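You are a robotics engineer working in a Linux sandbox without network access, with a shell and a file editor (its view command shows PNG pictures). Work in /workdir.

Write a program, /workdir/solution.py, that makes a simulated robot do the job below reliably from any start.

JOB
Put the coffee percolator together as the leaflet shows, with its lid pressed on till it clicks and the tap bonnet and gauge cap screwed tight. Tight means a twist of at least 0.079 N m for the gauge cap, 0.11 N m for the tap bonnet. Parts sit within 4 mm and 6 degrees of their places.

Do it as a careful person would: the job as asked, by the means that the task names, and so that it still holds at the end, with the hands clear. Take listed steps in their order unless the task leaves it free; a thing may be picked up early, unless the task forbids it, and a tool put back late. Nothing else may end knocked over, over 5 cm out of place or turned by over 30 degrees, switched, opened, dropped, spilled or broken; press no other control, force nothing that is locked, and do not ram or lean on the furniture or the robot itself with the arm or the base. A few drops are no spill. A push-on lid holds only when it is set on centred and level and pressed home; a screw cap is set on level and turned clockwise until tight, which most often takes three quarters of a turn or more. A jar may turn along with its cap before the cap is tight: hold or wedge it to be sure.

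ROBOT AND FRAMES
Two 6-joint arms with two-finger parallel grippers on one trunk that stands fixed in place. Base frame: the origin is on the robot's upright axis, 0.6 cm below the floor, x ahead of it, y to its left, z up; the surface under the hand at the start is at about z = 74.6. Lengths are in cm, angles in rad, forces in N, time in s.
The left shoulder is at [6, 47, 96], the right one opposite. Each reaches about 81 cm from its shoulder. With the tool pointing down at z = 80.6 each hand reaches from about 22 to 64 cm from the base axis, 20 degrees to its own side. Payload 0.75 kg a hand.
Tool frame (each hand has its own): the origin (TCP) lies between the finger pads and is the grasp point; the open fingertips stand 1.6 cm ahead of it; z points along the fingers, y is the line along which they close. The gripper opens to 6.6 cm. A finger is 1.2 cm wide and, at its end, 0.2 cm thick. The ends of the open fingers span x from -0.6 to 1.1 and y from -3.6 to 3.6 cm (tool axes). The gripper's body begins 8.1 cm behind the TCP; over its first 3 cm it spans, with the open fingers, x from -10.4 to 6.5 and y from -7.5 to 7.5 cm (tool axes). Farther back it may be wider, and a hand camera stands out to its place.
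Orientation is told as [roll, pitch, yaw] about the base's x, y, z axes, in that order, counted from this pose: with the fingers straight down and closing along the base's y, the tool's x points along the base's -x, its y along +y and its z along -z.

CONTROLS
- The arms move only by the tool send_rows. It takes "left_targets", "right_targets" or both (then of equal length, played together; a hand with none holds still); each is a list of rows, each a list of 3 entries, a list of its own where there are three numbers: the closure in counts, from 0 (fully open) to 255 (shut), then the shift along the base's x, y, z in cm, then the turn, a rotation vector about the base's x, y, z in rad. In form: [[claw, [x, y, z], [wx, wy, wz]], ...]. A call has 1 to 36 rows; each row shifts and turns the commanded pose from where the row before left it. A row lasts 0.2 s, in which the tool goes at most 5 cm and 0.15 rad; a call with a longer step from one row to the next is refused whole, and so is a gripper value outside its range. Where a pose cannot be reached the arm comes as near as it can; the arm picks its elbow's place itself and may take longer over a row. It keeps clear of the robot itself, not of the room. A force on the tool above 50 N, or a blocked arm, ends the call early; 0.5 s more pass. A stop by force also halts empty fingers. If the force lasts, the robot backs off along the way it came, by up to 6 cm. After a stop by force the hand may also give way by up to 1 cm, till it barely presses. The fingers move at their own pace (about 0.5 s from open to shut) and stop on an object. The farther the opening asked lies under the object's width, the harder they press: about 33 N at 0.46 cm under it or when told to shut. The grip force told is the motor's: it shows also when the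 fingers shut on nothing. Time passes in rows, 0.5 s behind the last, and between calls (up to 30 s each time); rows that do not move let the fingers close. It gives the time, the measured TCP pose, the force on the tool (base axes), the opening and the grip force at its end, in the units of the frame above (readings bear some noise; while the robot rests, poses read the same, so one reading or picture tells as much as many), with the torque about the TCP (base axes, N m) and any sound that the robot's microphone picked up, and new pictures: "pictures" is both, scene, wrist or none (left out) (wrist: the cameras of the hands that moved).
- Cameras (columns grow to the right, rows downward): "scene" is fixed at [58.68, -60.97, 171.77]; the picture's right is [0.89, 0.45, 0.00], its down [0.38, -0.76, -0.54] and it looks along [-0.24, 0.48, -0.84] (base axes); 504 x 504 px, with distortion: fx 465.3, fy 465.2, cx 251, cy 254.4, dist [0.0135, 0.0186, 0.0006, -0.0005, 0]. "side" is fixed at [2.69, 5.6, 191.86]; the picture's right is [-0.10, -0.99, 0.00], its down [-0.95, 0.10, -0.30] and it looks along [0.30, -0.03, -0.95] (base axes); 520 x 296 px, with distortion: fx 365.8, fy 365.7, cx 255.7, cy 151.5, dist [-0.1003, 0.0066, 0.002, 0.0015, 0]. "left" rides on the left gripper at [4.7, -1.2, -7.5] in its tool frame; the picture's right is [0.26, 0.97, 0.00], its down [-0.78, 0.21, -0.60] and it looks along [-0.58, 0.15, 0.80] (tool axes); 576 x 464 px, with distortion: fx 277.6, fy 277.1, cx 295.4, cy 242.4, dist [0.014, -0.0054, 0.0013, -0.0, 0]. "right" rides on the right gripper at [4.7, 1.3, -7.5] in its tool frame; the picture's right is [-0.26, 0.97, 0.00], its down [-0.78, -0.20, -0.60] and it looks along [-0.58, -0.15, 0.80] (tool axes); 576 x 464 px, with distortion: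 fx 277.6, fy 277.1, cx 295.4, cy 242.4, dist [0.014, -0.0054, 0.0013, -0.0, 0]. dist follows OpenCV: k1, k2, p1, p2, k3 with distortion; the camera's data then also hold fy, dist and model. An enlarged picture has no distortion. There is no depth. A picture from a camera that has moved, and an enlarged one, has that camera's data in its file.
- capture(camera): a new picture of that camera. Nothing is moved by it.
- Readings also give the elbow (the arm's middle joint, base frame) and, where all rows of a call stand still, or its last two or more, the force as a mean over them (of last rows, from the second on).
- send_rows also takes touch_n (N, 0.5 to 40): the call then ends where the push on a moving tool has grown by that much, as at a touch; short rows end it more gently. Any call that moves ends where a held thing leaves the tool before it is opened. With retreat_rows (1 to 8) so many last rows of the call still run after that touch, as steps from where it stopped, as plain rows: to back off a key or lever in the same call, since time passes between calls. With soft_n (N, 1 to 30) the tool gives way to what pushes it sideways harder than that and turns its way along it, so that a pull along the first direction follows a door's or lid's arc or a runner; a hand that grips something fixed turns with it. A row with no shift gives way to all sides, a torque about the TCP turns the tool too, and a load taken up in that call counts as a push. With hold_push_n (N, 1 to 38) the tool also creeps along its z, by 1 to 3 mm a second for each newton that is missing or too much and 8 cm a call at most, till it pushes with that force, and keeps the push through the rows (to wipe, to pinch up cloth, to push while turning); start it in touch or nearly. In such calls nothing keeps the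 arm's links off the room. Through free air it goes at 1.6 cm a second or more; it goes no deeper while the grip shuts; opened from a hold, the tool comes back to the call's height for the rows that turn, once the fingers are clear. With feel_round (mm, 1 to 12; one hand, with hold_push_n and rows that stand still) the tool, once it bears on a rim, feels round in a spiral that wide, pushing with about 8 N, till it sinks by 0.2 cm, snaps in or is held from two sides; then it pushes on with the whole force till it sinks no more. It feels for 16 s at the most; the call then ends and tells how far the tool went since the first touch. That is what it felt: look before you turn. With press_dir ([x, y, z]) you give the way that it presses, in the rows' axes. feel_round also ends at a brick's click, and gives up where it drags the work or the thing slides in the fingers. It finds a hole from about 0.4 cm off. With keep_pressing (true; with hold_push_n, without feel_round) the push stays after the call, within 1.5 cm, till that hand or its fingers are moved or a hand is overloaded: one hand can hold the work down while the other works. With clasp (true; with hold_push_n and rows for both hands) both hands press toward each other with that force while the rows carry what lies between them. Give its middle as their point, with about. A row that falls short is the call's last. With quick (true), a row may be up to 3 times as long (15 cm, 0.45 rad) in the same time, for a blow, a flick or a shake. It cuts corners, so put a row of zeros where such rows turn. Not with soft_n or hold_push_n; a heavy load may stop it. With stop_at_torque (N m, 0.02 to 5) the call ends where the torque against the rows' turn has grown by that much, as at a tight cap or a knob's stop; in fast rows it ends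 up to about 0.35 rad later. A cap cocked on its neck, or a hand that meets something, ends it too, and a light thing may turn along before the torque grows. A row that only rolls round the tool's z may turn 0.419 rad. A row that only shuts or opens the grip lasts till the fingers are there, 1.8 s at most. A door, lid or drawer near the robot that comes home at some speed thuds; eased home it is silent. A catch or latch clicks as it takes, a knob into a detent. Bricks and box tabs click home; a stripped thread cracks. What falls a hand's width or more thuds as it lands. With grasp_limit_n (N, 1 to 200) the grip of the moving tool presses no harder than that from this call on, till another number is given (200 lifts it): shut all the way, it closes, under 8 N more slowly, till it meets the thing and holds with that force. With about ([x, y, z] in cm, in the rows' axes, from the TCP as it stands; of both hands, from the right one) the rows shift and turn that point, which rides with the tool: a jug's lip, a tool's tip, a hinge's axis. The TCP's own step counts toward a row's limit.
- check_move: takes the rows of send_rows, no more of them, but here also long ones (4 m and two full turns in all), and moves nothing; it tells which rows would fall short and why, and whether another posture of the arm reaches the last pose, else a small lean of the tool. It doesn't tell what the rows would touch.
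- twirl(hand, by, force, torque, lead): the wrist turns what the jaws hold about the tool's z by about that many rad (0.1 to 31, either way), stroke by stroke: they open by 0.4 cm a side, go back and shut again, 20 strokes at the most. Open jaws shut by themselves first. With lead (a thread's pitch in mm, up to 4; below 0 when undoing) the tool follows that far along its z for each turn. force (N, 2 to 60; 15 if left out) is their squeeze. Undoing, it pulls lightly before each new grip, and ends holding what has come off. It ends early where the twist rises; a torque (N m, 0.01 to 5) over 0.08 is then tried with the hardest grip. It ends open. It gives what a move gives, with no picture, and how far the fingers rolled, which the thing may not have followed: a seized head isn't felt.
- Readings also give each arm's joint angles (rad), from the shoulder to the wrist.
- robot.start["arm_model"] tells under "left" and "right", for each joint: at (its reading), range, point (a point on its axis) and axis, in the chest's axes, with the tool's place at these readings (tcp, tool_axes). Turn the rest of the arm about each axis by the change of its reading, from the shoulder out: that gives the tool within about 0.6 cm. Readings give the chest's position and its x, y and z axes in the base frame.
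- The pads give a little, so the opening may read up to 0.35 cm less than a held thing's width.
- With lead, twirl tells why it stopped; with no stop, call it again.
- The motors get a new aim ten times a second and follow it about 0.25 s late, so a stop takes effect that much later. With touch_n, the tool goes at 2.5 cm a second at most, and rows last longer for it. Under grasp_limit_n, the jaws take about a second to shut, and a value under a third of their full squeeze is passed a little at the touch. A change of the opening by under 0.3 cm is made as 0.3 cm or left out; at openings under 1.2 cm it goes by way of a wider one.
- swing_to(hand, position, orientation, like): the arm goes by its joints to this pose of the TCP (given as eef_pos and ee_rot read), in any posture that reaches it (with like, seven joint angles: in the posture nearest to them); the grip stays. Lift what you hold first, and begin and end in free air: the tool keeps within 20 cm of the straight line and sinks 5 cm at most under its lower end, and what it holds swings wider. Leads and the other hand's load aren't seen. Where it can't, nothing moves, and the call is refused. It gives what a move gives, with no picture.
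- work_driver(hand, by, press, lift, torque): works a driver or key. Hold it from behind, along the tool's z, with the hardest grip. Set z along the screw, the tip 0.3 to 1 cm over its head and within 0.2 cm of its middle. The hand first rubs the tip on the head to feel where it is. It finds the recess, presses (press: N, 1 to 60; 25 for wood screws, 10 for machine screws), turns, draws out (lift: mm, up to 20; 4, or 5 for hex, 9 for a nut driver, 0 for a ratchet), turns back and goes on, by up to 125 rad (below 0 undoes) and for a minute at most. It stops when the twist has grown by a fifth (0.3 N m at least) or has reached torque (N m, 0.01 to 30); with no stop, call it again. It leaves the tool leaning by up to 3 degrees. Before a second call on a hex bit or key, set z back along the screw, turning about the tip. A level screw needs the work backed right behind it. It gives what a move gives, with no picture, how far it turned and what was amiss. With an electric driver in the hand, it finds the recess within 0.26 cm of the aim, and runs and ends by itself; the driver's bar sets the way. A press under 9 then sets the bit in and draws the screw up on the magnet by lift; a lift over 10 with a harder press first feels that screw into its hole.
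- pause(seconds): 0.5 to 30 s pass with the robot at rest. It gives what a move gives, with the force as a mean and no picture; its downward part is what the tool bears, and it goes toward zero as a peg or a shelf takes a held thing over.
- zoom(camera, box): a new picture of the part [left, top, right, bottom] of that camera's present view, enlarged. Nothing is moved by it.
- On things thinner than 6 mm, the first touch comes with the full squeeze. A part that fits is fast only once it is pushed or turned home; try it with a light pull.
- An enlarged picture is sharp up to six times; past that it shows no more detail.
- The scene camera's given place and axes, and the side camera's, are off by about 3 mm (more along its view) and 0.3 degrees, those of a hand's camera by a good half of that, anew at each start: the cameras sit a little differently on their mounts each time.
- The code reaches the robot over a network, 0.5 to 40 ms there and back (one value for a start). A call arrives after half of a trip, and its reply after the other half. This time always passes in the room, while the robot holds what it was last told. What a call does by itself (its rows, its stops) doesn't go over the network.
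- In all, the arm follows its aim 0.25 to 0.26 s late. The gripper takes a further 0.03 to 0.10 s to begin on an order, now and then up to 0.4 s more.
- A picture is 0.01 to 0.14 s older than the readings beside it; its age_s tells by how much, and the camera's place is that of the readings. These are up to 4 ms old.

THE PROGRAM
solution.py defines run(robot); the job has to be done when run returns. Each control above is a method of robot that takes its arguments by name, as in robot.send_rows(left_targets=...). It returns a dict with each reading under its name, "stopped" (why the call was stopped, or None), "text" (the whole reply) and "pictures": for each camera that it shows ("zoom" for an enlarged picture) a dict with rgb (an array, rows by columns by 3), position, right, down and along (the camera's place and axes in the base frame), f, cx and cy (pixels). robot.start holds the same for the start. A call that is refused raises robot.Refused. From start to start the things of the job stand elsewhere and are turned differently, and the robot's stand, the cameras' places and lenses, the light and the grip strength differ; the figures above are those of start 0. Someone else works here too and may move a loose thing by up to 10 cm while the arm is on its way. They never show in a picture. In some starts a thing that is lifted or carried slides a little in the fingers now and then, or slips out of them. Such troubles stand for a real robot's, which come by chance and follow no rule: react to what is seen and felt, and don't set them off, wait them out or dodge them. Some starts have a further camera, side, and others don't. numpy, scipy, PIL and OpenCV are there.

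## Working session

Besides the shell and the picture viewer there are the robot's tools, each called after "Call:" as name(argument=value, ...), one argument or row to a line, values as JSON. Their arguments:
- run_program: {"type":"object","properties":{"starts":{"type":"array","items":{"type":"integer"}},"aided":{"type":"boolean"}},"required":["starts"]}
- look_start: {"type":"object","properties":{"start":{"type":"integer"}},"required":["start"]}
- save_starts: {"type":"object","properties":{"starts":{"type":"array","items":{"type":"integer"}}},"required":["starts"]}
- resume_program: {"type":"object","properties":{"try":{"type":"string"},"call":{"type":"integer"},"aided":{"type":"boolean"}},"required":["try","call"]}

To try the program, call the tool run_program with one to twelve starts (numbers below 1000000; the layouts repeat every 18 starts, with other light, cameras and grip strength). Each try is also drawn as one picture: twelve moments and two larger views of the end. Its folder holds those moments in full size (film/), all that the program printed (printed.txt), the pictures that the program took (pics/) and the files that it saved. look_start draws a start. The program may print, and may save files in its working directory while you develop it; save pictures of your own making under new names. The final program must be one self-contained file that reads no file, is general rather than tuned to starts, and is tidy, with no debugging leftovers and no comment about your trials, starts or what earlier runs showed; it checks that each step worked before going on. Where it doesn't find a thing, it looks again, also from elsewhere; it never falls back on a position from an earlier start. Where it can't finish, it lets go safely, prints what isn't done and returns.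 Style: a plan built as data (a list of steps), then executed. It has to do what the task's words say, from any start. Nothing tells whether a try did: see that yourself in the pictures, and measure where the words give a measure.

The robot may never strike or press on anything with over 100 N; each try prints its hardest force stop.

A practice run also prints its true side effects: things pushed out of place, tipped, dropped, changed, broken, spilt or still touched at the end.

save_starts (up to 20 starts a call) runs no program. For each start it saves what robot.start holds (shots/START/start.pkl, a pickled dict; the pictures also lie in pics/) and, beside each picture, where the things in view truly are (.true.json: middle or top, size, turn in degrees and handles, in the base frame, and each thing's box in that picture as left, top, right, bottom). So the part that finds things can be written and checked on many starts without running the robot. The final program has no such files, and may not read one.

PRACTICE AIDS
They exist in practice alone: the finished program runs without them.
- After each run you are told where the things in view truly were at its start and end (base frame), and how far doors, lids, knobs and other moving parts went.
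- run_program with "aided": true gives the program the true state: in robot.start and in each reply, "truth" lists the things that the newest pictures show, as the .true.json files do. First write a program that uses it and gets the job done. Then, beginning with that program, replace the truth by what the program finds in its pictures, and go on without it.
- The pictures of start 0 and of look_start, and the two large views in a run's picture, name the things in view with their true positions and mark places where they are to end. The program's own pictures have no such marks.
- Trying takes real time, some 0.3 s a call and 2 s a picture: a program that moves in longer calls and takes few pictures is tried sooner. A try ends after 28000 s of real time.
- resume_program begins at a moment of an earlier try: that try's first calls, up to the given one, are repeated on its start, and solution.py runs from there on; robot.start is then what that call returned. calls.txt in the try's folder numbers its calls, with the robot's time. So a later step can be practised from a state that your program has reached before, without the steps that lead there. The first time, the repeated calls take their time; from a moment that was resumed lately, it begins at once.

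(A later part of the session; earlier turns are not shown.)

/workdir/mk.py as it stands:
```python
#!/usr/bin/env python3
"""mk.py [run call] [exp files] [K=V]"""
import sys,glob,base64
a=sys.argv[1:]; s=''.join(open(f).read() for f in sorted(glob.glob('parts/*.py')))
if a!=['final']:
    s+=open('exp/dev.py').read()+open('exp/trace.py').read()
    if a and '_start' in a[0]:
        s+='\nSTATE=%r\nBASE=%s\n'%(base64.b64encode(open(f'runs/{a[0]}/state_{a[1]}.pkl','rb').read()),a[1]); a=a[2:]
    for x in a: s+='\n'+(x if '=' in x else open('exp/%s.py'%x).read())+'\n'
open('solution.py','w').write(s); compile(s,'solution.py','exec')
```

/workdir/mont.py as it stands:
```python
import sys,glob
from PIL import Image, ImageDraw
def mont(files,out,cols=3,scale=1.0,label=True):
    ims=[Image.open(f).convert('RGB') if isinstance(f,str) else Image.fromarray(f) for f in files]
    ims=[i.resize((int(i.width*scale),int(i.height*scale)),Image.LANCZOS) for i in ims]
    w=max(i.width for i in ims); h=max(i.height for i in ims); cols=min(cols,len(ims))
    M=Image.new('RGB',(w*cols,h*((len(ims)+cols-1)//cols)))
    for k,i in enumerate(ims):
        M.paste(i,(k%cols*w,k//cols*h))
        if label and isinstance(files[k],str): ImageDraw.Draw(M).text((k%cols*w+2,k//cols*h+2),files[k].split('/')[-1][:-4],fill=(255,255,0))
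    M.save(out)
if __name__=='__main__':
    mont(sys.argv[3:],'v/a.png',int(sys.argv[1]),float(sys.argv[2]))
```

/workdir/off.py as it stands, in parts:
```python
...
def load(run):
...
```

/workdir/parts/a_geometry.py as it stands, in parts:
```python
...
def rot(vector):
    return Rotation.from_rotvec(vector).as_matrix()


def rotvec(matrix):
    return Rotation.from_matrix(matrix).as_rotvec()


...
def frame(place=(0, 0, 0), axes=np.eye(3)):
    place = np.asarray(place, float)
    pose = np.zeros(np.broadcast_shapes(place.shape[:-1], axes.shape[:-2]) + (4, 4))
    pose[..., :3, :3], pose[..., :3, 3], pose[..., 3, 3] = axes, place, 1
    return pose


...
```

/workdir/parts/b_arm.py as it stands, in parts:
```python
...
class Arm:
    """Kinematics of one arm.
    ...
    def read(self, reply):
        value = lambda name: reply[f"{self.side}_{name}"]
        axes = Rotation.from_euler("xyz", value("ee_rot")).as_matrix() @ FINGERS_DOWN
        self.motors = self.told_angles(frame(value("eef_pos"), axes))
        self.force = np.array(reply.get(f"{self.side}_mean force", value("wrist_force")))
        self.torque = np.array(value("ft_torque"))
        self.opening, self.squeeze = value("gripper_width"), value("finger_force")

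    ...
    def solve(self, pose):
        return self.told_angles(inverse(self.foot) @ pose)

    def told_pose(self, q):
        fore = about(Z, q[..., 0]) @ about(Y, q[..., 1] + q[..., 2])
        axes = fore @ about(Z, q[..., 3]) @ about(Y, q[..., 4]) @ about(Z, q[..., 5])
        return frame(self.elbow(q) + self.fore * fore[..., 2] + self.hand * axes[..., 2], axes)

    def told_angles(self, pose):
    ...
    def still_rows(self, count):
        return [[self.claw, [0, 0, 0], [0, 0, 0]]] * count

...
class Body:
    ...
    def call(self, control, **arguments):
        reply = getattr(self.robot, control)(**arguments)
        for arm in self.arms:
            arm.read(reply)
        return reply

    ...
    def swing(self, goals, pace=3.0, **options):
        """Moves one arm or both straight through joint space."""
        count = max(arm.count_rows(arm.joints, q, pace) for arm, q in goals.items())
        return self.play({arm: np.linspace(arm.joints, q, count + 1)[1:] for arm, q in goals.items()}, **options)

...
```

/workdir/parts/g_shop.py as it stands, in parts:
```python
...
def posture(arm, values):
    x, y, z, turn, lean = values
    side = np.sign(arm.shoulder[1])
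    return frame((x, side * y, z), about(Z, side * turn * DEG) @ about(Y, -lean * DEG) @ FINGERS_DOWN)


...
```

```bash
cd /workdir && cut -c1-170 runs/014_start0/printed.txt | head -135
```

```text
== #0 step 0 find the parts  cpu 0
{'percolator pot': array([54.89, -1.06, 75.05]), 'percolator lid': array([ 43.33, -22.73,  74.99]), 'coffee basket': array([43.86, 19.88, 75.08]), 'water spreader': array
left [ 0.59 -0.34  0.36 -0.61  1.2  -0.82]
right [ 1.76 -0.62 -0.75 -4.41  0.09 -3.03]
== #16 step 1 bring the pot within reach for its inner parts  cpu 63
    #19 fit take_hold percolator pot share 0.46 n 126 d [ 0.   -0.02 -0.  ] turn [ 0.    0.   -0.06]
    #21 settle tol 0.280 in 2: [ 0.1  -0.02 -0.04]
    #22 fit take_hold percolator pot share 0.41 n 226 d [-0.01 -0.01 -0.  ] turn [0. 0. 0.]
    #28 settle tol 0.080 in 6: [-0.   -0.02  0.14]
  #29 hold left percolator pot pitch 8 opening 2.99 q [-1.02  0.8   1.1   0.11  1.17  2.18]
    #34 glide let_go miss [ 0.27  0.12 -0.23] turn [ 0.98 -0.75  0.39] F [ 0.46  0.13 -1.3 ] 
    #35 glide bring_pot miss [ 0.06 -0.27  0.24] turn [-0.44 -0.32  0.08] F [ 0.07  0.17 -1.26] 
    #36 fit check_pot percolator pot share 0.39 n 139 d [-0.04 -0.84 -0.07] turn [ 0.    0.   -2.56]
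== #36 step 2 stand the pump stem in the well  cpu 66
    #40 fit take_hold pump stem share 0.37 n 54 d [ 0.05 -0.   -0.01] turn [0. 0. 0.]
    #41 settle tol 0.280 in 1: [-0.09  0.12  0.12]
    #42 fit take_hold pump stem share 0.33 n 94 d [ 0.    0.   -0.01] turn [0. 0. 0.]
    #45 settle tol 0.080 in 3: [0.03 0.05 0.01]
  #46 hold left pump stem pitch 30 opening 0.86 q [-0.78  0.26  1.96  0.48  1.23 -2.3 ]
    #47 glide pick_up miss [-0.17  0.01 -0.25] turn [ 0.26  0.55 -0.24] F [-0.16  0.17 -1.77] in pot [  0.93 -30.08   3.76]
    #48 fit check_load pump stem share 0.71 n 89 d [0.11 0.07 0.01] turn [ 0.22 -0.13 -0.04]
    #48 fit check_load pump stem share 0.71 n 89 d [0.11 0.07 0.01] turn [ 0.18 -0.11 -0.04]
  #48 load at [ 0.36 -0.03  1.23] axis [-0.5  -0.   -0.87]
    #52 fit check_pot percolator pot share 0.58 n 140 d [-0.12 -0.03  0.1 ] turn [0.   0.   1.49]
    #56 fit check_pot percolator pot share 0.51 n 298 d [ 0.03 -0.01  0.02] turn [0.   0.   0.02]
    #57 fit check_pot percolator pot share 0.45 n 329 d [ 0.04  0.   -0.01] turn [0.   0.   0.14]
  #57 state sighted
    #60 fit check_load pump stem share 0.71 n 88 d [ 0.02 -0.01  0.01] turn [-0.01 -0.09  0.03]
    #60 fit check_load pump stem share 0.71 n 88 d [ 0.02 -0.01  0.01] turn [-0.02 -0.1   0.03]
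  #60 load at [ 0.37 -0.02  1.2 ] axis [-0.5  -0.   -0.87]
    #63 settle tol 0.200 in 3: [-0.02 -0.02 -0.3 ]
    #64 settle tol 0.180 in 1: [-0.09  0.11 -0.1 ]
    #66 settle tol 0.090 in 2: [-0.02  0.05 -0.04]
    #67 glide engage miss [ 0.   -0.02 -0.04] turn [-0.07 -0.08 -0.17] F [ 1.32 -1.51  0.53] in pot [0.   0.02 6.26]
    #68 glide lower miss [-0.02 -0.02 -0.06] turn [ 0.06  0.04 -0.22] F [ 0.6 -0.6  0.9] in pot [0.03 0.02 5.99]
  #68 state set_on
    #70 glide let_go miss [ 0.02 -0.3  -0.17] turn [-0.19  0.22  0.16] F [-2.89  3.44 -2.1 ] 
    #72 fit check_pot percolator pot share 0.68 n 128 d [ 0.01 -0.05 -0.06] turn [ 0.    0.   -1.68]
    #72 fit leave pump stem share 0.00 n 0 d [0. 0. 0.] turn [0. 0. 0.]
  #72 TRUE in pot (array([0.27, 0.07, 6.05]), 0)
== #72 step 3 slide the spring onto the stem  cpu 69
    #75 fit take_hold stem spring share 0.50 n 46 d [ 0.02  0.02 -0.27] turn [0. 0. 0.]
    #76 settle tol 0.280 in 1: [-0.06  0.23 -0.26]
    #77 fit take_hold stem spring share 0.43 n 82 d [-0.05  0.03 -0.25] turn [0. 0. 0.]
    #79 settle tol 0.080 in 2: [-0.04 -0.02  0.01]
  #80 hold left stem spring pitch 15 opening 1.51 q [-0.95  0.49  2.   -0.24  0.42 -2.55]
    #81 glide pick_up miss [-0.02  0.08 -0.26] turn [ 0.17 -0.14 -0.04] F [ 0.07  0.04 -1.53] in pot [ 10.44 -11.81   3.19]
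    #82 fit check_load stem spring share 0.50 n 32 d [-0.05  0.12 -0.02] turn [ 0.05 -0.14  0.04]
    #82 fit check_load stem spring share 0.54 n 35 d [-0.05  0.13 -0.08] turn [-0.23 -0.19  0.03]
  #82 load at [0.21 0.05 1.23] axis [ 0.26  0.   -0.97]
    #87 fit check_pot percolator pot share 0.36 n 140 d [0.08 0.13 0.07] turn [0.   0.   0.99]
    #90 fit check_pot percolator pot share 0.43 n 277 d [-0.03 -0.05 -0.05] turn [ 0.    0.   -1.05]
    #91 fit check_pot percolator pot share 0.44 n 319 d [ 0.02 -0.   -0.01] turn [0.   0.   0.12]
    #91 fit sight_seat pump stem share 0.40 n 61 d [-0.08 -0.01 -0.08] turn [0. 0. 0.]
  #91 state sighted
    #93 fit check_load stem spring share 0.50 n 32 d [ 0.11 -0.02 -0.01] turn [0.23 0.35 0.03]
    #93 fit check_load stem spring share 0.47 n 30 d [ 0.08 -0.04 -0.11] turn [-0.01  0.74 -0.06]
  #93 load at [0.29 0.04 1.26] axis [ 0.27  0.   -0.96]
    #95 settle tol 0.200 in 2: [-0.03  0.1  -0.12]
    #97 settle tol 0.120 in 2: [ 0.04  0.1  -0.1 ]
    #103 settle tol 0.060 in 6: [-0.01 -0.03 -0.03]
    #104 glide engage miss [-0.16  0.17 -0.66] turn [0.48 0.47 0.12] F [ 1.28 -1.84  0.52] in pot [ 0.21 -0.21 18.26]
    #105 glide lower miss [-0.16  0.28 -0.58] turn [ 0.46  0.23 -0.11] F [ 2.  -2.6  0. ] in pot [ 0.19 -0.32 16.36]
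    #106 glide lower miss [-0.22  0.33 -0.08] turn [ 0.55  0.31 -0.08] F [ 0.6 -0.9  1.1] in pot [ 0.23 -0.37 15.54]
    #107 glide lower miss [-0.19  0.24 -0.4 ] turn [0.38 0.43 0.35] F [ 0.2 -0.1  0.9] in pot [ 0.22 -0.29 13.91]
    #108 glide lower miss [-0.2   0.31 -0.31] turn [0.5  0.43 0.11] F [0.7 0.7 1.1] in pot [ 0.22 -0.35 12.68]
    #109 glide lower miss [-0.17  0.25 -0.47] turn [ 0.51  0.43 -0.21] F [ 1.  -0.3  0.4] in pot [ 0.2  -0.29 11.2 ]
  #109 state set_on
    #111 glide let_go miss [-0.1  -0.02 -0.5 ] turn [0.38 0.4  0.04] F [-2.38  3.4  -1.25] 
    #113 fit check_pot percolator pot share 0.56 n 204 d [ 0.02 -0.05  0.08] turn [ 0.    0.   -0.18]
    #113 fit leave stem spring share 0.47 n 52 d [-0.03  0.06 -0.27] turn [-0.28 -0.57 -0.  ]
  #113 TRUE in pot (array([ 0.15, -0.01, 10.5 ]), 0)
== #113 step 4 slide the basket onto the stem  cpu 73
    #116 fit take_hold coffee basket share 0.58 n 143 d [-0.09 -0.   -0.03] turn [0. 0. 0.]
    #119 settle tol 0.280 in 3: [-0.1  -0.07 -0.15]
    #120 fit take_hold coffee basket share 0.51 n 244 d [ 0.02 -0.   -0.  ] turn [0. 0. 0.]
    #128 settle tol 0.080 in 8: [ 0.14 -0.09  0.09]
  #129 hold left coffee basket pitch 15 opening 1.55 q [-0.54  0.73  1.39 -0.2   1.21  2.45]
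    #130 glide pick_up miss [-0.07 -0.04 -0.46] turn [ 0.11  0.5  -0.17] F [-0.16  0.2  -1.77] in pot [ -5.41 -17.95   3.46]
    #131 fit check_load coffee basket share 0.77 n 138 d [0.04 0.04 0.  ] turn [ 0.03 -0.44  0.02]
    #131 fit check_load coffee basket share 0.77 n 138 d [0.04 0.04 0.  ] turn [ 0.03 -0.44  0.02]
  #131 load at [ 0.24 -0.02  1.36] axis [-0.26 -0.   -0.96]
   #135 send_rows left hand out of reach, approached as far as the arm can: row 17 (row 17: the arm is stretched; short by 0.8 cm and 0.052 rad)
    #136 fit check_pot percolator pot share 0.49 n 43 d [-0.14  0.   -0.08] turn [0.   0.   0.78]
    #140 fit check_pot percolator pot share 0.52 n 58 d [-0.   -0.01  0.  ] turn [ 0.    0.   -0.05]
    #141 fit check_pot percolator pot share 0.51 n 58 d [-0.  0.  0.] turn [0. 0. 0.]
    #141 fit sight_seat pump stem share 0.45 n 42 d [ 0.04 -0.1  -0.11] turn [0. 0. 0.]
  #141 state sighted
    #144 fit check_load coffee basket share 0.77 n 136 d [-0.   -0.    0.02] turn [0.08 0.01 0.01]
    #144 fit check_load coffee basket share 0.77 n 136 d [-0.   -0.    0.02] turn [0.08 0.01 0.01]
  #144 load at [ 0.24 -0.02  1.36] axis [-0.26 -0.   -0.96]
    #145 settle tol 0.200 in 1: [ 0.08  0.1  -0.04]
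    #151 settle tol 0.090 in 6: [-0.05  0.01 -0.07]
    #158 settle tol 0.045 in 7: [-0.03  0.01  0.06]
    #159 glide engage miss [-0.13  0.23 -0.3 ] turn [0.29 0.02 0.01] F [ 3.23 -4.12  0.55] in pot [ 0.06 -0.15 18.59]
    #160 glide lower miss [-0.25  0.31 -0.4 ] turn [0.44 0.29 0.01] F [ 2.6 -3.   0.9] in pot [ 0.16 -0.24 16.7 ]
    #161 glide lower miss [-0.28  0.34 -0.11] turn [0.36 0.37 0.01] F [ 0.6 -0.1  0.6] in pot [ 0.18 -0.28 15.5 ]
    #162 glide lower miss [-0.25  0.38 -0.25] turn [0.21 0.37 0.01] F [ 0.9 -0.9  0.6] in pot [ 0.15 -0.31 13.88]
    #163 glide lower miss [-0.1   0.24  0.05] turn [-0.14  0.07  0.14] F [ 0.3 -0.4  5.9] in pot [ 0.03 -0.15 12.69]
  #163 state set_on
    #165 glide let_go miss [-0.11  0.12 -0.47] turn [0.53 0.18 0.01] F [-2.87  3.96 -1.33] 
    #167 fit check_pot percolator pot share 0.68 n 81 d [0.03 0.03 0.05] turn [ 0.    0.   -0.44]
    #167 fit leave coffee basket share 0.67 n 280 d [-0.06  0.06 -0.23] turn [-0.08 -0.71  0.  ]
  #167 TRUE in pot (array([ 0.25, -0.03, 12.75]), 0)
== #167 step 5 lay the spreader on the basket  cpu 77
    #170 fit take_hold water spreader share 0.61 n 99 d [ 0.04  0.01 -0.08] turn [0. 0. 0.]
    #171 settle tol 0.280 in 1: [0.04 0.06 0.07]
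    #172 fit take_hold water spreader share 0.32 n 103 d [-0.  0. -0.] turn [0. 0. 0.]
    #179 settle tol 0.080 in 7: [-0.06 -0.05  0.03]
^^^^^^^^^^^^^^^^^^^
  File "solution.py", line 1703, in steps
    skill(shop, *a)
    ~~~~~^^^^^^^^^^
  File "solution.py", line 1549, in insert
    arm, axis = set_on(shop, seat)
                ~~~~~~^^^^^^^^^^^^
  File "solution.py", line 1685, in g
    r = f(*a, **k); after(r, *a); return r
  File "solution.py", line 1527, in set_on
    arm = fetch(shop, seat)
  File "solution.py", line 1400, in fetch
    pick_up(shop, plan)
    ~~~~~~~^^^^^^^^^^^^
  File "solution.py", line 1314, in pick_up
    arm.load = take_hold(shop, plan)
               ~~~~~~~~~^^^^^^^^^^^^
  File "solution.py", line 1685, in g
    r = f(*a, **k); after(r, *a); return r
  File "solution.py", line 1306, in take_hold
    raise Trouble(f"the fingers close to {arm.opening:.1f} cm, which is not the {thing.shape.name}'s width")
<run_path>.Trouble: the fingers close to 0.0 cm, which is not the water spreader's width
```

```bash
cd /workdir && cat > t8.py <<'E'
from off import *
np.set_printoptions(formatter={'float':lambda x:'%6.1f'%x})
def jac(a,q):
    T=a.told_pose(q); Ts=a.told_pose(q+1e-5*np.eye(6))
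    return np.c_[(Ts[:,:3,3]-T[:3,3])/100,rotvec(Ts[:,:3,:3]@T[:3,:3].T)]/1e-5
run,side,n0,n1=sys.argv[1],sys.argv[2],int(sys.argv[3]),int(sys.argv[4])
L=pickle.load(open(f'runs/{run}/log.pkl','rb')); S=L[0][2]
a=Arm(side,S); C=None
for n,(name,k,r) in enumerate(L):
    if name!='send_rows' or side+'_targets' not in k or n>n1: continue
    if n<n0: a.read(r); C=a.told_pose(a.motors); continue
    c0=a.told_angles(C)
    for row in k[side+'_targets']: C=frame(C[:3,3]+row[1],rot(row[2])@C[:3,:3])
    q0=a.motors; a.read(r); c=a.told_angles(C)
    print('%3d %2d'%(n,len(k[side+'_targets'])),'dc',(c-c0)[:5]*1e3,'dm',(a.motors-q0)[:5]*1e3,'lag',(c-a.motors)[:5]*1e3,'tq',-100*(jac(a,a.motors)@np.r_[a.force,a.torque])[:5])
E
python3 t8.py 014_start0 left 94 130
```

```text
 94  4 dc [ -11.8  -33.6   84.6    3.5  -62.0] dm [  -2.0   -4.5   68.7    1.9  -62.1] lag [  -9.8  -29.1   15.9    1.7    0.1] tq [  11.2   39.0  129.0   -3.9  110.5]
 95  5 dc [  -3.7  -26.2    9.8    0.2    5.4] dm [  -3.2  -25.2   11.3    0.3    8.1] lag [ -10.3  -30.1   14.4    1.5   -2.6] tq [   3.5   -4.0   69.2   -4.3   74.5]
 96  3 dc [  -0.5   -3.4   23.2    0.5  -25.5] dm [   0.5   -4.8   14.3   -4.8  -20.5] lag [ -11.4  -28.8   23.3    6.8   -7.6] tq [  30.0   13.5  110.9    1.2  105.6]
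 97  3 dc [  -1.0   11.8    9.2    5.2   -5.1] dm [  -0.2   -2.5   19.3    7.5  -12.9] lag [ -12.1  -14.5   13.1    4.4    0.1] tq [   8.8   46.3   96.2   -3.2   72.5]
 98  3 dc [  -0.8    6.9   -0.4   -3.0   -6.2] dm [  -0.6   -0.2    3.0   -1.8   -1.7] lag [ -12.3   -7.3    9.8    3.2   -4.5] tq [ -18.0  -12.2  -16.4   -5.5  -11.5]
 99  3 dc [  -0.2    4.0   -8.2   -0.3   -0.5] dm [  -0.0   -0.2    0.8    1.0  -11.1] lag [ -12.5   -3.0    0.7    2.0    6.2] tq [  -3.1   -5.6    3.7    2.4    3.8]
100  3 dc [  -0.2    4.3   -4.2   -1.3   10.7] dm [  -0.7    4.2   -8.1   -2.0   18.6] lag [ -12.0   -3.0    4.5    2.7   -1.7] tq [ -20.5  -17.7  -76.2    4.4  -64.2]
101  3 dc [   0.6    0.0   19.9    1.3   -7.8] dm [   0.3   -0.2    3.8   -3.1   -8.3] lag [ -11.7   -2.8   20.6    7.1   -1.2] tq [  -4.4   47.8   51.9   -8.5   27.5]
102  3 dc [   0.2    0.4   -0.2    4.0    0.6] dm [  -0.4   -0.6    3.2    7.0   -0.1] lag [ -11.1   -1.8   17.3    4.1   -0.5] tq [  -4.1   70.3   60.5   -4.9   24.6]
103  3 dc [   1.0    1.0  -17.4   -3.5    0.8] dm [   0.0    0.6   -1.5   -2.3   -2.0] lag [ -10.2   -1.4    1.3    2.9    2.3] tq [  -2.0  -40.0  -75.1   -1.5  -56.5]
104  9 dc [   0.5    0.5   50.8    0.3  -33.6] dm [   0.5    2.8   47.1   -0.9  -36.4] lag [ -10.1   -3.7    5.0    4.2    5.1] tq [   8.4   30.7   62.9   -3.2   45.6]
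105  6 dc [  -0.1    2.4   57.7    5.5  -61.5] dm [  -0.0   -1.5   67.0    5.6  -67.9] lag [ -10.2    0.2   -4.2    4.1   11.5] tq [  -0.1    7.9   72.7   -4.2   63.1]
106  4 dc [  -0.2    9.7   28.6    0.6  -32.1] dm [  -0.4    3.2   21.4    1.2  -22.0] lag [ -10.0    6.7    3.0    3.5    1.4] tq [   4.8   65.6   61.3   -7.3   24.5]
107  6 dc [   0.1   15.0   29.8    1.8  -41.8] dm [   0.2   14.0   30.0    0.8  -43.7] lag [ -10.1    7.6    2.8    4.5    3.3] tq [  -4.7   51.5   34.0   -4.8    6.3]
108  5 dc [  -0.3   10.9   26.5    4.8  -35.5] dm [   0.3    8.4   26.4    2.5  -33.2] lag [ -10.7   10.1    2.9    6.8    1.0] tq [ -54.6   57.4   27.6  -16.0   -4.6]
109  5 dc [  -0.7   14.4   23.3    3.9  -35.9] dm [   0.0   15.5   22.4    1.8  -38.4] lag [ -11.4    9.0    3.8    8.9    3.4] tq [ -34.5   24.6   30.2  -15.6   11.8]
110  4 dc [  -0.0   -0.0    0.0   -1.9   -0.0] dm [  -0.1   -0.2    7.6    0.5   -7.4] lag [ -11.3    9.2   -3.8    6.5   10.8] tq [   6.8   69.2   62.3  -10.5   23.0]
111 18 dc [   0.9  -49.6 -276.2  -19.4  315.2] dm [  -0.3  -38.0 -277.1  -17.8  320.6] lag [ -10.1   -2.3   -2.8    4.9    5.4] tq [ -10.0  -59.3 -111.9    6.7  -83.1]
114  7 dc [ 232.9  -45.6 -112.1 -170.4  344.6] dm [ 228.5  -20.7 -119.9 -165.9  350.4] lag [  -5.8  -27.3    5.0    0.3   -0.4] tq [  -4.7  -75.3  -42.5   -3.8    1.8]
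115 10 dc [ 224.1   45.2  586.3 -169.2 -411.0] dm [ 216.2   11.7  583.0 -161.6 -412.2] lag [   2.1    6.2    8.3   -7.2    0.9] tq [   4.6   29.0   36.2    2.5   12.6]
117  9 dc [ -22.6   51.5   77.6  -15.3 -110.9] dm [ -11.2   37.0   91.1  -16.5 -116.2] lag [  -9.3   20.7   -5.3   -6.0    6.1] tq [  -7.2   54.7   58.9   -0.7   20.8]
118  4 dc [  -1.3   12.1  -30.5    2.3   10.1] dm [   0.5   17.6  -19.5   -1.8   11.9] lag [ -11.1   15.2  -16.3   -1.8    4.3] tq [   7.7  -21.3 -103.7   -5.0  -68.5]
119  4 dc [  -1.7  -20.1  -10.7    3.5   -3.5] dm [  -3.4    0.1  -14.7    2.1    2.4] lag [  -9.4   -4.9  -12.3   -0.4   -1.6] tq [  -7.8  -42.9  -39.1   -3.9  -12.3]
121  6 dc [  -6.0   38.3   48.3   -6.1  -56.8] dm [  -7.8   13.6   37.5    2.1  -56.4] lag [  -7.6   19.7   -1.6   -8.5   -2.0] tq [  -1.0   59.2   41.4    5.0    2.9]
122  3 dc [   8.5    4.5  -17.4   -5.7   -0.8] dm [   0.9    7.4   -3.6  -11.0   -1.4] lag [   0.0   16.8  -15.4   -3.3   -1.4] tq [  11.2  -34.2  -91.1   -2.8  -52.3]
123  3 dc [   1.5  -20.0   -1.0    5.3    1.0] dm [  -0.8   -0.6   -0.0    4.3   -3.9] lag [   2.3   -2.6  -16.4   -2.3    3.6] tq [  11.5  -53.6  -51.0    1.2  -13.1]
124  3 dc [   2.3   -2.2   -1.2    0.9    4.6] dm [   0.1   -1.0    1.6   -0.0   -0.6] lag [   4.5   -3.8  -19.2   -1.4    8.7] tq [   5.5  -51.2  -32.7   -3.2   -0.4]
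125  3 dc [   2.2   -1.2   -2.9    0.9    5.2] dm [   4.2   -2.0   -2.4    2.7    8.6] lag [   2.5   -3.0  -19.6   -3.2    5.3] tq [  -1.8  -48.9  -19.9  -13.6    9.2]
126  3 dc [  -8.2    3.7   -0.6   -2.9   -5.3] dm [   0.6   -0.2    0.2   -1.1   -7.3] lag [  -6.3    0.8  -20.4   -5.0    7.2] tq [   2.9  -30.1   12.6   -0.8   23.1]
127  3 dc [  -2.6    4.6   -0.8   -0.7    4.8] dm [  -0.2   -0.5   -2.4    0.0   11.7] lag [  -8.7    6.0  -18.8   -5.7    0.3] tq [  -2.5  -42.3  -66.7   -8.3  -28.6]
128  3 dc [  -2.4    6.4   12.9   -0.7   -7.8] dm [  -1.7    2.1   -3.4   -2.8   -7.2] lag [  -9.4   10.3   -2.5   -3.6   -0.2] tq [ -17.1   -2.4   16.0  -11.6   16.6]
129  4 dc [   0.0    0.0    0.0    0.0    0.0] dm [  -0.6   -1.6    2.6    0.1   -4.7] lag [  -8.8   11.9   -5.1   -3.8    4.5] tq [ -24.6   84.2   77.6   -0.5   15.7]
130  8 dc [   0.2  -81.4  -35.6    7.3   89.3] dm [  -0.1  -54.5  -29.4    3.5   91.3] lag [  -8.5  -15.1  -11.3   -0.0    2.5] tq [   0.8  -81.2  -44.2   -9.0    6.0]
```

```bash
cd /workdir && cat > exp/e7.py <<'E'
def main(shop, step, extra):
    np.set_printoptions(formatter={'float':lambda x:'%5.1f'%x})
    a=shop.arms[1]; out=open('o.txt','w')
    shop.swing({a:a.solve(posture(a,(38,-15,100,30,10)))},rest=3)
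    c=a.motors.copy(); m0=a.motors.copy(); c0=c.copy()
    def step(d,n=1,rest=2,**k):
        nonlocal c
        P=a.told_pose(np.linspace(c,c+d,n+1)); c=c+d
        rows=[[0,(Q[:3,3]-R[:3,3]).tolist(),rotvec(Q[:3,:3]@R[:3,:3].T).tolist()] for R,Q in zip(P,P[1:])]
        r=shop.call('send_rows',right_targets=rows+a.still_rows(rest),**k); show(r)
    def show(r): print('%5.1f'%r['time_s'],(c-c0)*1e3,(a.motors-m0)*1e3,(np.delete(r['right_joint angles'],2)*[1,1,1,1,1,1]-m0)*1e3,a.force,file=out)
    for k in range(4): step(np.zeros(6))
    for k in range(2): show(shop.call('pause',seconds=5))
    for j in (1,2,4):
        for s in [1]*9+[-1]*10: step(s*0.004*np.eye(6)[j])
        print(file=out)
E
./mk.py e7
```

```text
(no output)
```

Call:
run_program(
  starts=[0],
  aided=true,
)

```text
start 0: the program ran to its end; ended at 84 s after 64 calls; force stops 0; side effects: none; picture: runs/015_start0/film.png
truly, at the start (base frame, cm): percolator pot middle [49.8, -0.7, 84.6], turned -96.0 degrees; pump stem middle [35.6, 30.5, 81.4], turned -108.0 degrees; stem spring middle [29.3, 10.7, 75.7], turned 29.0 degrees; coffee basket middle [44.0, 19.8, 76.9], turned -177.0 degrees; water spreader middle [46.3, 34.0, 75.3], turned 74.0 degrees; gauge tube middle [48.0, -38.4, 80.3], turned -93.0 degrees; tap seal middle [38.3, -42.0, 75.7], turned 46.0 degrees; percolator lid middle [43.1, -22.9, 76.9], turned 88.0 degrees; gauge cap middle [43.0, -47.7, 75.7], turned 136.0 degrees; tap bonnet middle [33.1, -36.0, 76.4], turned -12.0 degrees; tube holder middle [48.0, -38.4, 76.1], turned -93.0 degrees; leaflet middle [62.1, -37.5, 87.9], turned 88.0 degrees; leaflet middle [65.6, 36.4, 87.9], turned -92.0 degrees
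truly, at the end (base frame, cm): percolator pot middle [49.8, -0.7, 84.6], turned -96.0 degrees; pump stem middle [35.6, 30.5, 81.4], turned -108.0 degrees; stem spring middle [29.3, 10.7, 75.7], turned 29.0 degrees; coffee basket middle [44.0, 19.8, 76.9], turned -177.0 degrees; water spreader middle [46.3, 34.0, 75.3], turned 74.0 degrees; gauge tube middle [48.0, -38.4, 80.3], turned -93.0 degrees; tap seal middle [38.3, -42.0, 75.7], turned 46.0 degrees; percolator lid middle [43.1, -22.9, 76.9], turned 88.0 degrees; gauge cap middle [43.0, -47.7, 75.7], turned 136.0 degrees; tap bonnet middle [33.1, -36.0, 76.4], turned -12.0 degrees; leaflet middle [65.6, 36.4, 87.9], turned -92.0 degrees; brass cross middle [73.7, -11.8, 77.7], turned 88.0 degrees
   #1 send_rows right hand out of reach, approached as far as the arm can: row 12 (row 12: the arm would meet the other arm; short by 2.3 cm and 0.035 rad)
```

```bash
cd /workdir && cut -c1-82,120- runs/015_start0/o.txt
```

```text
  4.1 [  0.0   0.0   0.0   0.0   0.0   0.0] [ -0.2   1.0  -2.0  -0.1   0.9  -0.3]  [  0.5  -7.8  -0.5]
  5.3 [  0.0   0.0   0.0   0.0   0.0   0.0] [ -0.2   1.0  -2.0  -0.1   0.9  -0.3]  [  0.4  -8.1  -0.4]
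  6.4 [  0.0   0.0   0.0   0.0   0.0   0.0] [ -0.2   1.0  -2.0  -0.1   0.9  -0.3]  [  0.1  -8.3  -0.4]
  7.6 [  0.0   0.0   0.0   0.0   0.0   0.0] [ -0.2   1.0  -2.0  -0.1   0.9  -0.3]  [  0.5  -8.0  -0.7]
 13.1 [  0.0   0.0   0.0   0.0   0.0   0.0] [ -0.2   1.0  -2.0  -0.1   0.9  -0.3]  [  0.4  -8.0  -0.4]
 18.6 [  0.0   0.0   0.0   0.0   0.0   0.0] [ -0.2   1.0  -2.0  -0.1   0.9  -0.3]  [  0.3  -8.1  -0.2]
 19.8 [  0.0   4.0   0.0   0.0   0.0   0.0] [ -0.2   1.0  -2.0  -0.1   0.9  -0.3]  [  0.2  -7.7  -0.8]
 20.9 [  0.0   8.0   0.0   0.0   0.0   0.0] [ -0.2   1.0  -2.0  -0.1   0.9  -0.3]  [  0.7  -8.3  -0.3]
 22.1 [  0.0  12.0   0.0   0.0   0.0   0.0] [ -0.2   1.0  -2.0  -0.1   0.9  -0.3]  [  0.6  -8.1  -0.6]
 23.2 [  0.0  16.0   0.0   0.0   0.0   0.0] [ -0.2   1.0  -2.0  -0.1   0.9  -0.3]  [ -0.0  -8.3  -0.5]
 24.4 [  0.0  20.0   0.0   0.0   0.0   0.0] [ -0.2   2.4  -4.7  -0.1   2.6   1.4]  [  0.6  -8.1  -0.4]
 25.5 [  0.0  24.0   0.0   0.0   0.0   0.0] [ -0.2   2.4  -4.7  -0.1   2.6   1.4]  [  0.8  -7.9  -0.6]
 26.7 [  0.0  28.0   0.0   0.0   0.0   0.0] [ -0.2   2.4  -4.7  -0.1   2.6   1.4]  [  0.5  -8.1  -0.3]
 27.8 [  0.0  32.0   0.0   0.0   0.0   0.0] [ -0.2   2.4  -4.7  -0.1   2.6   1.4]  [  0.4  -7.9  -0.6]
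 29.0 [  0.0  36.0   0.0   0.0   0.0   0.0] [ -0.2   2.4  -4.7  -0.1   2.6   1.4]  [  0.2  -8.4  -0.3]
 30.1 [  0.0  32.0   0.0   0.0   0.0   0.0] [  0.2  24.2 -48.6  -1.6  26.9   0.4]  [  0.5  -7.3  -1.3]
 31.3 [  0.0  28.0   0.0   0.0   0.0   0.0] [  0.4  11.3  -9.9  -1.9  -8.3   7.1]  [  4.9  -0.1   2.7]
 32.4 [  0.0  24.0   0.0   0.0   0.0   0.0] [  1.3   5.4   2.0  -3.2  -9.5   6.7]  [  3.7  -1.5   1.2]
 33.6 [  0.0  20.0   0.0   0.0   0.0   0.0] [  2.5  18.2 -41.9  -3.2  24.9   5.3]  [  1.6  -6.2  -4.6]
 34.7 [  0.0  16.0   0.0   0.0   0.0   0.0] [  2.2  16.5 -37.3  -2.4   7.5   2.8]  [  3.1  -3.9  -1.7]
 35.9 [  0.0  12.0   0.0   0.0   0.0   0.0] [  2.7  19.8 -49.5  -3.0  25.6   3.6]  [  2.0  -4.2  -4.1]
 37.0 [  0.0   8.0   0.0   0.0   0.0   0.0] [  2.6  48.6 -115.1  -2.7  57.5  -1.0]8] [  2.5  -4.8  -4.9]
 38.1 [  0.0   4.0   0.0   0.0   0.0   0.0] [  2.8  45.3 -108.6  -2.5  54.3  -0.2]] [  2.5  -3.7  -4.4]
 39.3 [  0.0   0.0   0.0   0.0   0.0   0.0] [  3.1  30.3 -77.2  -2.9  32.7   1.0]  [  4.3  -1.7  -2.3]
 40.4 [  0.0  -4.0   0.0   0.0   0.0   0.0] [  3.8  14.7 -49.3  -2.4  23.7   3.9]  [  3.1  -4.3  -5.5]

 41.6 [  0.0  -4.0   4.0   0.0   0.0   0.0] [  3.7   5.3 -28.8  -3.3   7.1   2.7]  [  4.6  -0.1  -1.0]
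 42.7 [  0.0  -4.0   8.0   0.0   0.0   0.0] [  3.4 -15.4  12.2  -0.6 -17.0   5.7]  [  6.1   2.8  -0.2]
 43.9 [  0.0  -4.0  12.0   0.0   0.0   0.0] [  4.1  11.3 -47.6  -1.2  32.9   6.2]  [  2.2  -4.9  -8.0]
 45.0 [  0.0  -4.0  16.0   0.0   0.0   0.0] [  4.1  14.9 -52.6  -2.3  23.8   3.7]  [  4.2  -0.8  -0.5]
 46.2 [  0.0  -4.0  20.0   0.0   0.0   0.0] [  4.3 -13.1   5.2  -2.4  -8.3   5.3]  [  6.3   2.8   1.4]
 47.3 [  0.0  -4.0  24.0   0.0   0.0   0.0] [  4.6 -18.4  13.4  -2.2   5.9   5.1]  [  1.4  -4.7  -4.9]
 48.5 [  0.0  -4.0  28.0   0.0   0.0   0.0] [  4.6 -17.9  12.0  -2.2   6.7   4.9]  [  0.4  -7.2  -6.2]
 49.6 [  0.0  -4.0  32.0   0.0   0.0   0.0] [  5.2  -6.6  -8.8  -3.2  20.4   4.4]  [  2.2  -4.1  -3.9]
 50.8 [  0.0  -4.0  36.0   0.0   0.0   0.0] [  5.0  -5.6 -10.9  -3.3  21.3   4.1]  [  3.7  -4.5  -3.3]
 51.9 [  0.0  -4.0  32.0   0.0   0.0   0.0] [  5.0  -5.6 -10.9  -3.3  21.3   4.1]  [  3.8  -3.9  -3.5]
 53.1 [  0.0  -4.0  28.0   0.0   0.0   0.0] [  5.0  -5.6 -10.9  -3.3  21.3   4.1]  [  1.9  -4.8  -4.8]
 54.2 [  0.0  -4.0  24.0   0.0   0.0   0.0] [  4.9   1.9 -25.8  -4.0  30.6   2.5]  [  1.1  -6.4  -6.0]
 55.4 [  0.0  -4.0  20.0   0.0   0.0   0.0] [  5.6 -13.4   7.2  -4.4  -1.1   5.3]  [  4.6  -2.4   0.3]
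 56.5 [  0.0  -4.0  16.0   0.0   0.0   0.0] [  5.5   3.6 -29.8  -3.4  27.2   3.8]  [  1.7  -6.5  -7.4]
 57.7 [  0.0  -4.0  12.0   0.0   0.0   0.0] [  5.3  21.1 -66.8  -4.6  45.2  -1.2]  [  1.1  -6.2  -7.6]
 58.8 [  0.0  -4.0   8.0   0.0   0.0   0.0] [  5.4  40.1 -107.9  -5.9  64.9  -5.4]] [  2.8  -5.3  -7.6]
 60.1 [  0.0  -4.0   4.0   0.0   0.0   0.0] [  5.5  11.0 -48.0  -7.9  24.9  -1.3]  [  4.1  -2.7  -3.1]
 61.2 [  0.0  -4.0   0.0   0.0   0.0   0.0] [  5.6  23.5 -78.6  -7.3  45.1  -3.3]  [  2.0  -4.3  -8.5]
 62.4 [  0.0  -4.0  -4.0   0.0   0.0   0.0] [  5.4  -6.8 -16.7  -5.8   1.9   2.7]  [  4.2  -2.7  -3.8]

 63.5 [  0.0  -4.0  -4.0   0.0   4.0   0.0] [  5.9  18.3 -70.6  -5.7  41.3   1.9]  [  2.1  -5.1  -9.1]
 64.7 [  0.0  -4.0  -4.0   0.0   8.0   0.0] [  4.8  22.1 -75.5  -3.8  35.4   1.2]  [  4.6  -2.0  -2.5]
 65.8 [  0.0  -4.0  -4.0   0.0  12.0   0.0] [  5.4 -10.6  -7.7  -3.5  -1.6   6.2]  [  6.5   1.0  -0.9]
 67.0 [  0.0  -4.0  -4.0   0.0  16.0   0.0] [  5.9  60.3 -160.5  -7.3  91.2  -3.2]8] [  3.6  -3.0  -7.9]
 68.1 [  0.0  -4.0  -4.0   0.0  20.0   0.0] [  6.0  60.5 -160.5  -7.5  92.9  -4.1]8] [  4.1  -1.5  -4.2]
 69.2 [  0.0  -4.0  -4.0   0.0  24.0   0.0] [  6.5  37.5 -114.0  -6.3  74.9   0.8]2] [  3.8  -1.4  -3.9]
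 70.4 [  0.0  -4.0  -4.0   0.0  28.0   0.0] [  7.0  34.8 -106.2  -8.3  71.7   1.6]] [  4.1  -1.1  -2.8]
 71.5 [  0.0  -4.0  -4.0   0.0  32.0   0.0] [  6.3  -9.3 -11.5  -5.7  19.2   7.9]  [  6.4   2.9  -0.1]
 72.7 [  0.0  -4.0  -4.0   0.0  36.0   0.0] [  7.6   8.6 -53.0  -6.3  62.2   6.6]  [  2.5  -4.8  -8.9]
 73.8 [  0.0  -4.0  -4.0   0.0  32.0   0.0] [  7.8  16.0 -68.4  -6.9  70.1   5.2]  [  2.8  -5.5  -8.4]
 75.0 [  0.0  -4.0  -4.0   0.0  28.0   0.0] [  7.1  60.7 -160.5  -9.4 113.3  -6.8]8] [  2.6  -5.1  -8.1]
 76.1 [  0.0  -4.0  -4.0   0.0  24.0   0.0] [  7.1  60.7 -160.5  -9.4 113.3  -6.8]8] [  3.6  -4.1  -6.8]
 77.3 [  0.0  -4.0  -4.0   0.0  20.0   0.0] [  6.9   6.7 -44.2  -6.3  31.6   4.4]  [  5.8  -1.5  -1.9]
 78.4 [  0.0  -4.0  -4.0   0.0  16.0   0.0] [  6.9   6.7 -44.2  -6.3  31.6   4.4]  [  5.3  -2.5  -3.2]
 79.6 [  0.0  -4.0  -4.0   0.0  12.0   0.0] [  6.4  10.7 -54.5  -5.3  42.8   2.0]  [  1.8  -6.0  -7.9]
 80.7 [  0.0  -4.0  -4.0   0.0   8.0   0.0] [  6.7  16.4 -68.9  -7.4  46.1   0.2]  [  2.0  -6.2  -8.3]
 81.9 [  0.0  -4.0  -4.0   0.0   4.0   0.0] [  6.0 -18.0   5.7  -5.9 -11.1   5.2]  [  5.5  -1.2  -1.4]
 83.0 [  0.0  -4.0  -4.0   0.0   0.0   0.0] [  5.5   9.4 -52.1  -5.5  26.8   3.3]  [  2.9  -6.7  -9.0]
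 84.2 [  0.0  -4.0  -4.0   0.0  -4.0   0.0] [  5.5   9.4 -52.1  -5.5  26.8   3.3]  [  2.1  -6.6  -8.7]
```

```bash
cd /workdir && sed -i 's/    shop.swing({a:a.solve(posture(a,(38,-15,100,30,10)))},rest=3)/    b=shop.arms[0]; shop.swing({b:b.solve(posture(b,PARKED))}); shop.swing({a:a.solve(posture(a,(36,15,98,-30,10)))},rest=3)/; s/,(np.delete(r\[.right_joint angles.\],2)\*\[1,1,1,1,1,1\]-m0)\*1e3//' exp/e7.py && ./mk.py e7
```

```text
(no output)
```

Call:
run_program(
  starts=[0],
  aided=true,
)

```text
start 0: the program ran to its end; ended at 88 s after 65 calls; force stops 0; side effects: none; picture: runs/016_start0/film.png
truly, at the start (base frame, cm): percolator pot middle [49.8, -0.7, 84.6], turned -96.0 degrees; pump stem middle [35.6, 30.5, 81.4], turned -108.0 degrees; stem spring middle [29.3, 10.7, 75.7], turned 29.0 degrees; coffee basket middle [44.0, 19.8, 76.9], turned -177.0 degrees; water spreader middle [46.3, 34.0, 75.3], turned 74.0 degrees; gauge tube middle [48.0, -38.4, 80.3], turned -93.0 degrees; tap seal middle [38.3, -42.0, 75.7], turned 46.0 degrees; percolator lid middle [43.1, -22.9, 76.9], turned 88.0 degrees; gauge cap middle [43.0, -47.7, 75.7], turned 136.0 degrees; tap bonnet middle [33.1, -36.0, 76.4], turned -12.0 degrees; tube holder middle [48.0, -38.4, 76.1], turned -93.0 degrees; leaflet middle [62.1, -37.5, 87.9], turned 88.0 degrees; leaflet middle [65.6, 36.4, 87.9], turned -92.0 degrees
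truly, at the end (base frame, cm): percolator pot middle [49.8, -0.7, 84.6], turned -96.0 degrees; pump stem middle [35.6, 30.5, 81.4], turned -108.0 degrees; stem spring middle [29.3, 10.7, 75.7], turned 29.0 degrees; coffee basket middle [44.0, 19.8, 76.9], turned -177.0 degrees; water spreader middle [46.3, 34.0, 75.3], turned 74.0 degrees; gauge tube middle [48.0, -38.4, 80.3], turned -93.0 degrees; tap seal middle [38.3, -42.0, 75.7], turned 46.0 degrees; percolator lid middle [43.1, -22.9, 76.9], turned 88.0 degrees; gauge cap middle [43.0, -47.7, 75.7], turned 136.0 degrees; tap bonnet middle [33.1, -36.0, 76.4], turned -12.0 degrees; tube holder middle [48.0, -38.4, 76.1], turned -93.0 degrees; leaflet middle [62.1, -37.5, 87.9], turned 88.0 degrees; brass cross middle [73.7, -11.8, 77.7], turned 88.0 degrees
```

```bash
cd /workdir && cut -c14-25,32-37,45-75,82- runs/016_start0/o.txt | tr -s ' '
```

```text
 0.0 0.0 0.0 [ 0.0 0.0 0.0 0.0 0.0 [ -1.9 -2.0 -0.6]
 0.0 0.0 0.0 [ 0.0 0.0 0.0 0.0 0.0 [ -1.6 -2.0 -0.7]
 0.0 0.0 0.0 [ 0.0 0.0 0.0 0.0 0.0 [ -1.8 -1.9 -0.5]
 0.0 0.0 0.0 [ 0.0 0.0 0.0 0.0 0.0 [ -1.7 -2.0 -0.5]
 0.0 0.0 0.0 [ 0.0 0.0 0.0 0.0 0.0 [ -1.8 -2.0 -0.6]
 0.0 0.0 0.0 [ -0.9 -0.4 0.5 2.0 -0.8 [ -1.7 -1.9 -0.5]
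 4.0 0.0 0.0 [ -0.5 5.1 -3.1 -6.3 -2.1 [ -2.0 -2.2 -0.7]
 8.0 0.0 0.0 [ -0.5 8.5 -2.6 -4.6 -1.3 [ -1.9 -2.0 -0.5]
 12.0 0.0 0.0 [ -0.6 11.8 -3.5 -1.7 -0.4 [ -1.5 -1.6 -0.3]
 16.0 0.0 0.0 [ -1.0 16.2 -3.4 -2.0 -2.7 [ -1.8 -1.9 -0.4]
 20.0 0.0 0.0 [ -0.5 21.1 -3.6 -0.5 -2.6 [ -1.7 -2.1 -0.5]
 24.0 0.0 0.0 [ -0.9 29.9 -7.4 -5.0 1.2 [ -1.8 -1.7 -0.3]
 28.0 0.0 0.0 [ -0.6 30.5 -7.6 -6.1 1.1 [ -1.4 -2.0 -0.2]
 32.0 0.0 0.0 [ -0.3 31.9 -6.0 -5.1 1.0 [ -1.6 -1.7 -0.0]
 36.0 0.0 0.0 [ 0.2 36.9 -8.2 -4.7 0.1 [ -1.5 -1.6 -0.1]
 32.0 0.0 0.0 [ 0.1 36.7 -8.5 -4.5 3.8 [ -2.0 -2.1 -0.6]
 28.0 0.0 0.0 [ 0.2 36.3 -10.9 -3.8 8.4 [ -1.5 -1.9 -0.8]
 24.0 0.0 0.0 [ -0.8 36.2 -10.5 -0.9 -2.2 [ -0.3 -0.1 -0.2]
 20.0 0.0 0.0 [ -0.6 37.1 -11.4 -0.9 4.1 [ -1.1 -0.9 -1.3]
 16.0 0.0 0.0 [ -1.0 36.5 -13.5 0.2 -3.1 [ 0.2 0.7 -0.2]
 12.0 0.0 0.0 [ -0.3 36.4 -13.1 -1.3 -0.7 [ 0.7 0.4 -0.9]
 8.0 0.0 0.0 [ -0.1 35.8 -12.8 -1.6 4.9 [ 0.5 0.2 -1.4]
 4.0 0.0 0.0 [ -0.9 28.6 -14.3 -1.9 -1.1 [ 1.5 1.2 -0.6]
 0.0 0.0 0.0 [ -0.2 28.9 -14.5 -3.4 1.5 [ 0.4 0.6 -0.7]
 -4.0 0.0 0.0 [ 0.7 22.3 -15.0 -4.3 3.6 [ 1.0 1.4 -0.7]

 -4.0 4.0 0.0 [ -0.1 18.6 -13.1 -2.8 -3.6 [ 1.7 2.5 0.0]
 -4.0 8.0 0.0 [ 0.4 18.6 -13.3 -4.2 -0.8 [ 2.2 2.0 0.1]
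 -4.0 12.0 0.0 [ 0.1 18.9 -9.3 -3.0 -1.2 [ 2.0 2.2 0.0]
 -4.0 16.0 0.0 [ -0.7 18.1 -4.6 -3.0 -3.0 [ 1.7 2.4 0.1]
 -4.0 20.0 0.0 [ -0.4 17.8 0.1 -2.6 0.8 [ 1.5 1.7 0.0]
 -4.0 24.0 0.0 [ -0.4 17.9 0.3 -2.6 0.5 [ 1.4 1.9 0.2]
 -4.0 28.0 0.0 [ -0.7 17.5 9.9 -2.4 -2.5 [ 1.9 1.8 0.0]
 -4.0 32.0 0.0 [ -0.9 17.7 9.6 -2.4 -2.4 [ 2.1 2.2 0.2]
 -4.0 36.0 0.0 [ 0.2 17.5 11.5 -3.0 1.4 [ 2.1 1.8 0.3]
 -4.0 32.0 0.0 [ 0.2 16.8 12.5 -2.7 2.1 [ 0.7 0.6 0.1]
 -4.0 28.0 0.0 [ -0.2 17.5 12.2 -6.0 1.6 [ 0.8 1.1 -0.5]
 -4.0 24.0 0.0 [ -0.4 16.6 13.3 -3.5 -1.5 [ 1.0 1.5 -0.0]
 -4.0 20.0 0.0 [ -0.6 16.6 10.6 -2.4 4.1 [ -0.6 -0.5 -1.1]
 -4.0 16.0 0.0 [ -0.4 16.3 10.9 -3.1 2.2 [ -0.3 -0.1 -1.3]
 -4.0 12.0 0.0 [ -0.5 17.1 4.5 -2.1 4.3 [ -0.2 -0.2 -1.0]
 -4.0 8.0 0.0 [ -0.4 17.1 -0.4 -1.8 4.0 [ -0.2 -0.4 -1.3]
 -4.0 4.0 0.0 [ -0.9 17.3 -5.4 -1.5 3.4 [ -0.1 -0.3 -1.2]
 -4.0 0.0 0.0 [ -0.0 17.6 -9.1 -2.3 4.9 [ 0.1 -0.2 -1.2]
 -4.0 -4.0 0.0 [ 0.5 17.3 -12.9 -2.8 3.9 [ -0.6 -0.3 -1.5]

 -4.0 -4.0 4.0 [ 0.5 17.3 -12.9 -2.8 3.9 [ -0.3 -0.5 -1.4]
 -4.0 -4.0 8.0 [ 0.5 17.2 -13.2 -2.8 4.3 [ 0.1 0.4 -0.7]
 -4.0 -4.0 12.0 [ -0.4 18.1 -17.2 -3.2 15.0 [ -0.2 -0.5 -1.2]
 -4.0 -4.0 16.0 [ 0.3 17.3 -16.0 -4.7 10.8 [ 0.6 0.8 -0.5]
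 -4.0 -4.0 20.0 [ 0.7 17.0 -14.9 -5.4 20.8 [ -0.0 -0.2 -1.1]
 -4.0 -4.0 24.0 [ 0.7 16.9 -15.1 -5.4 21.1 [ 0.9 0.6 -0.7]
 -4.0 -4.0 28.0 [ -0.1 17.3 -16.7 -4.6 33.7 [ 0.4 0.6 -0.8]
 -4.0 -4.0 32.0 [ -0.1 17.3 -16.7 -4.6 33.7 [ -0.2 -0.3 -1.1]
 -4.0 -4.0 36.0 [ -0.4 17.4 -16.8 -3.9 32.4 [ 0.9 0.9 -0.6]
 -4.0 -4.0 32.0 [ -0.3 17.5 -17.0 -4.6 33.8 [ -0.1 -0.7 -1.0]
 -4.0 -4.0 28.0 [ -0.1 17.5 -18.1 -4.6 34.8 [ -0.8 -0.6 -1.4]
 -4.0 -4.0 24.0 [ 0.3 16.1 -16.4 -4.0 27.0 [ 0.7 0.6 -0.4]
 -4.0 -4.0 20.0 [ 0.3 16.1 -16.4 -4.0 27.0 [ 0.2 0.2 -0.6]
 -4.0 -4.0 16.0 [ -0.1 16.8 -16.7 -4.2 19.3 [ 0.5 0.8 -0.8]
 -4.0 -4.0 12.0 [ -0.1 16.8 -16.7 -4.2 19.3 [ -0.7 -0.5 -1.0]
 -4.0 -4.0 8.0 [ 0.3 15.6 -15.9 -4.4 10.1 [ 0.9 0.7 -0.1]
 -4.0 -4.0 4.0 [ 0.3 15.6 -15.9 -4.4 10.1 [ 0.1 -0.1 -0.7]
 -4.0 -4.0 0.0 [ -0.5 16.2 -16.0 -2.1 0.6 [ 0.4 0.7 -0.5]
 -4.0 -4.0 -4.0 [ -0.5 16.2 -16.0 -2.1 0.6 [ -0.0 0.1 -0.7]
```

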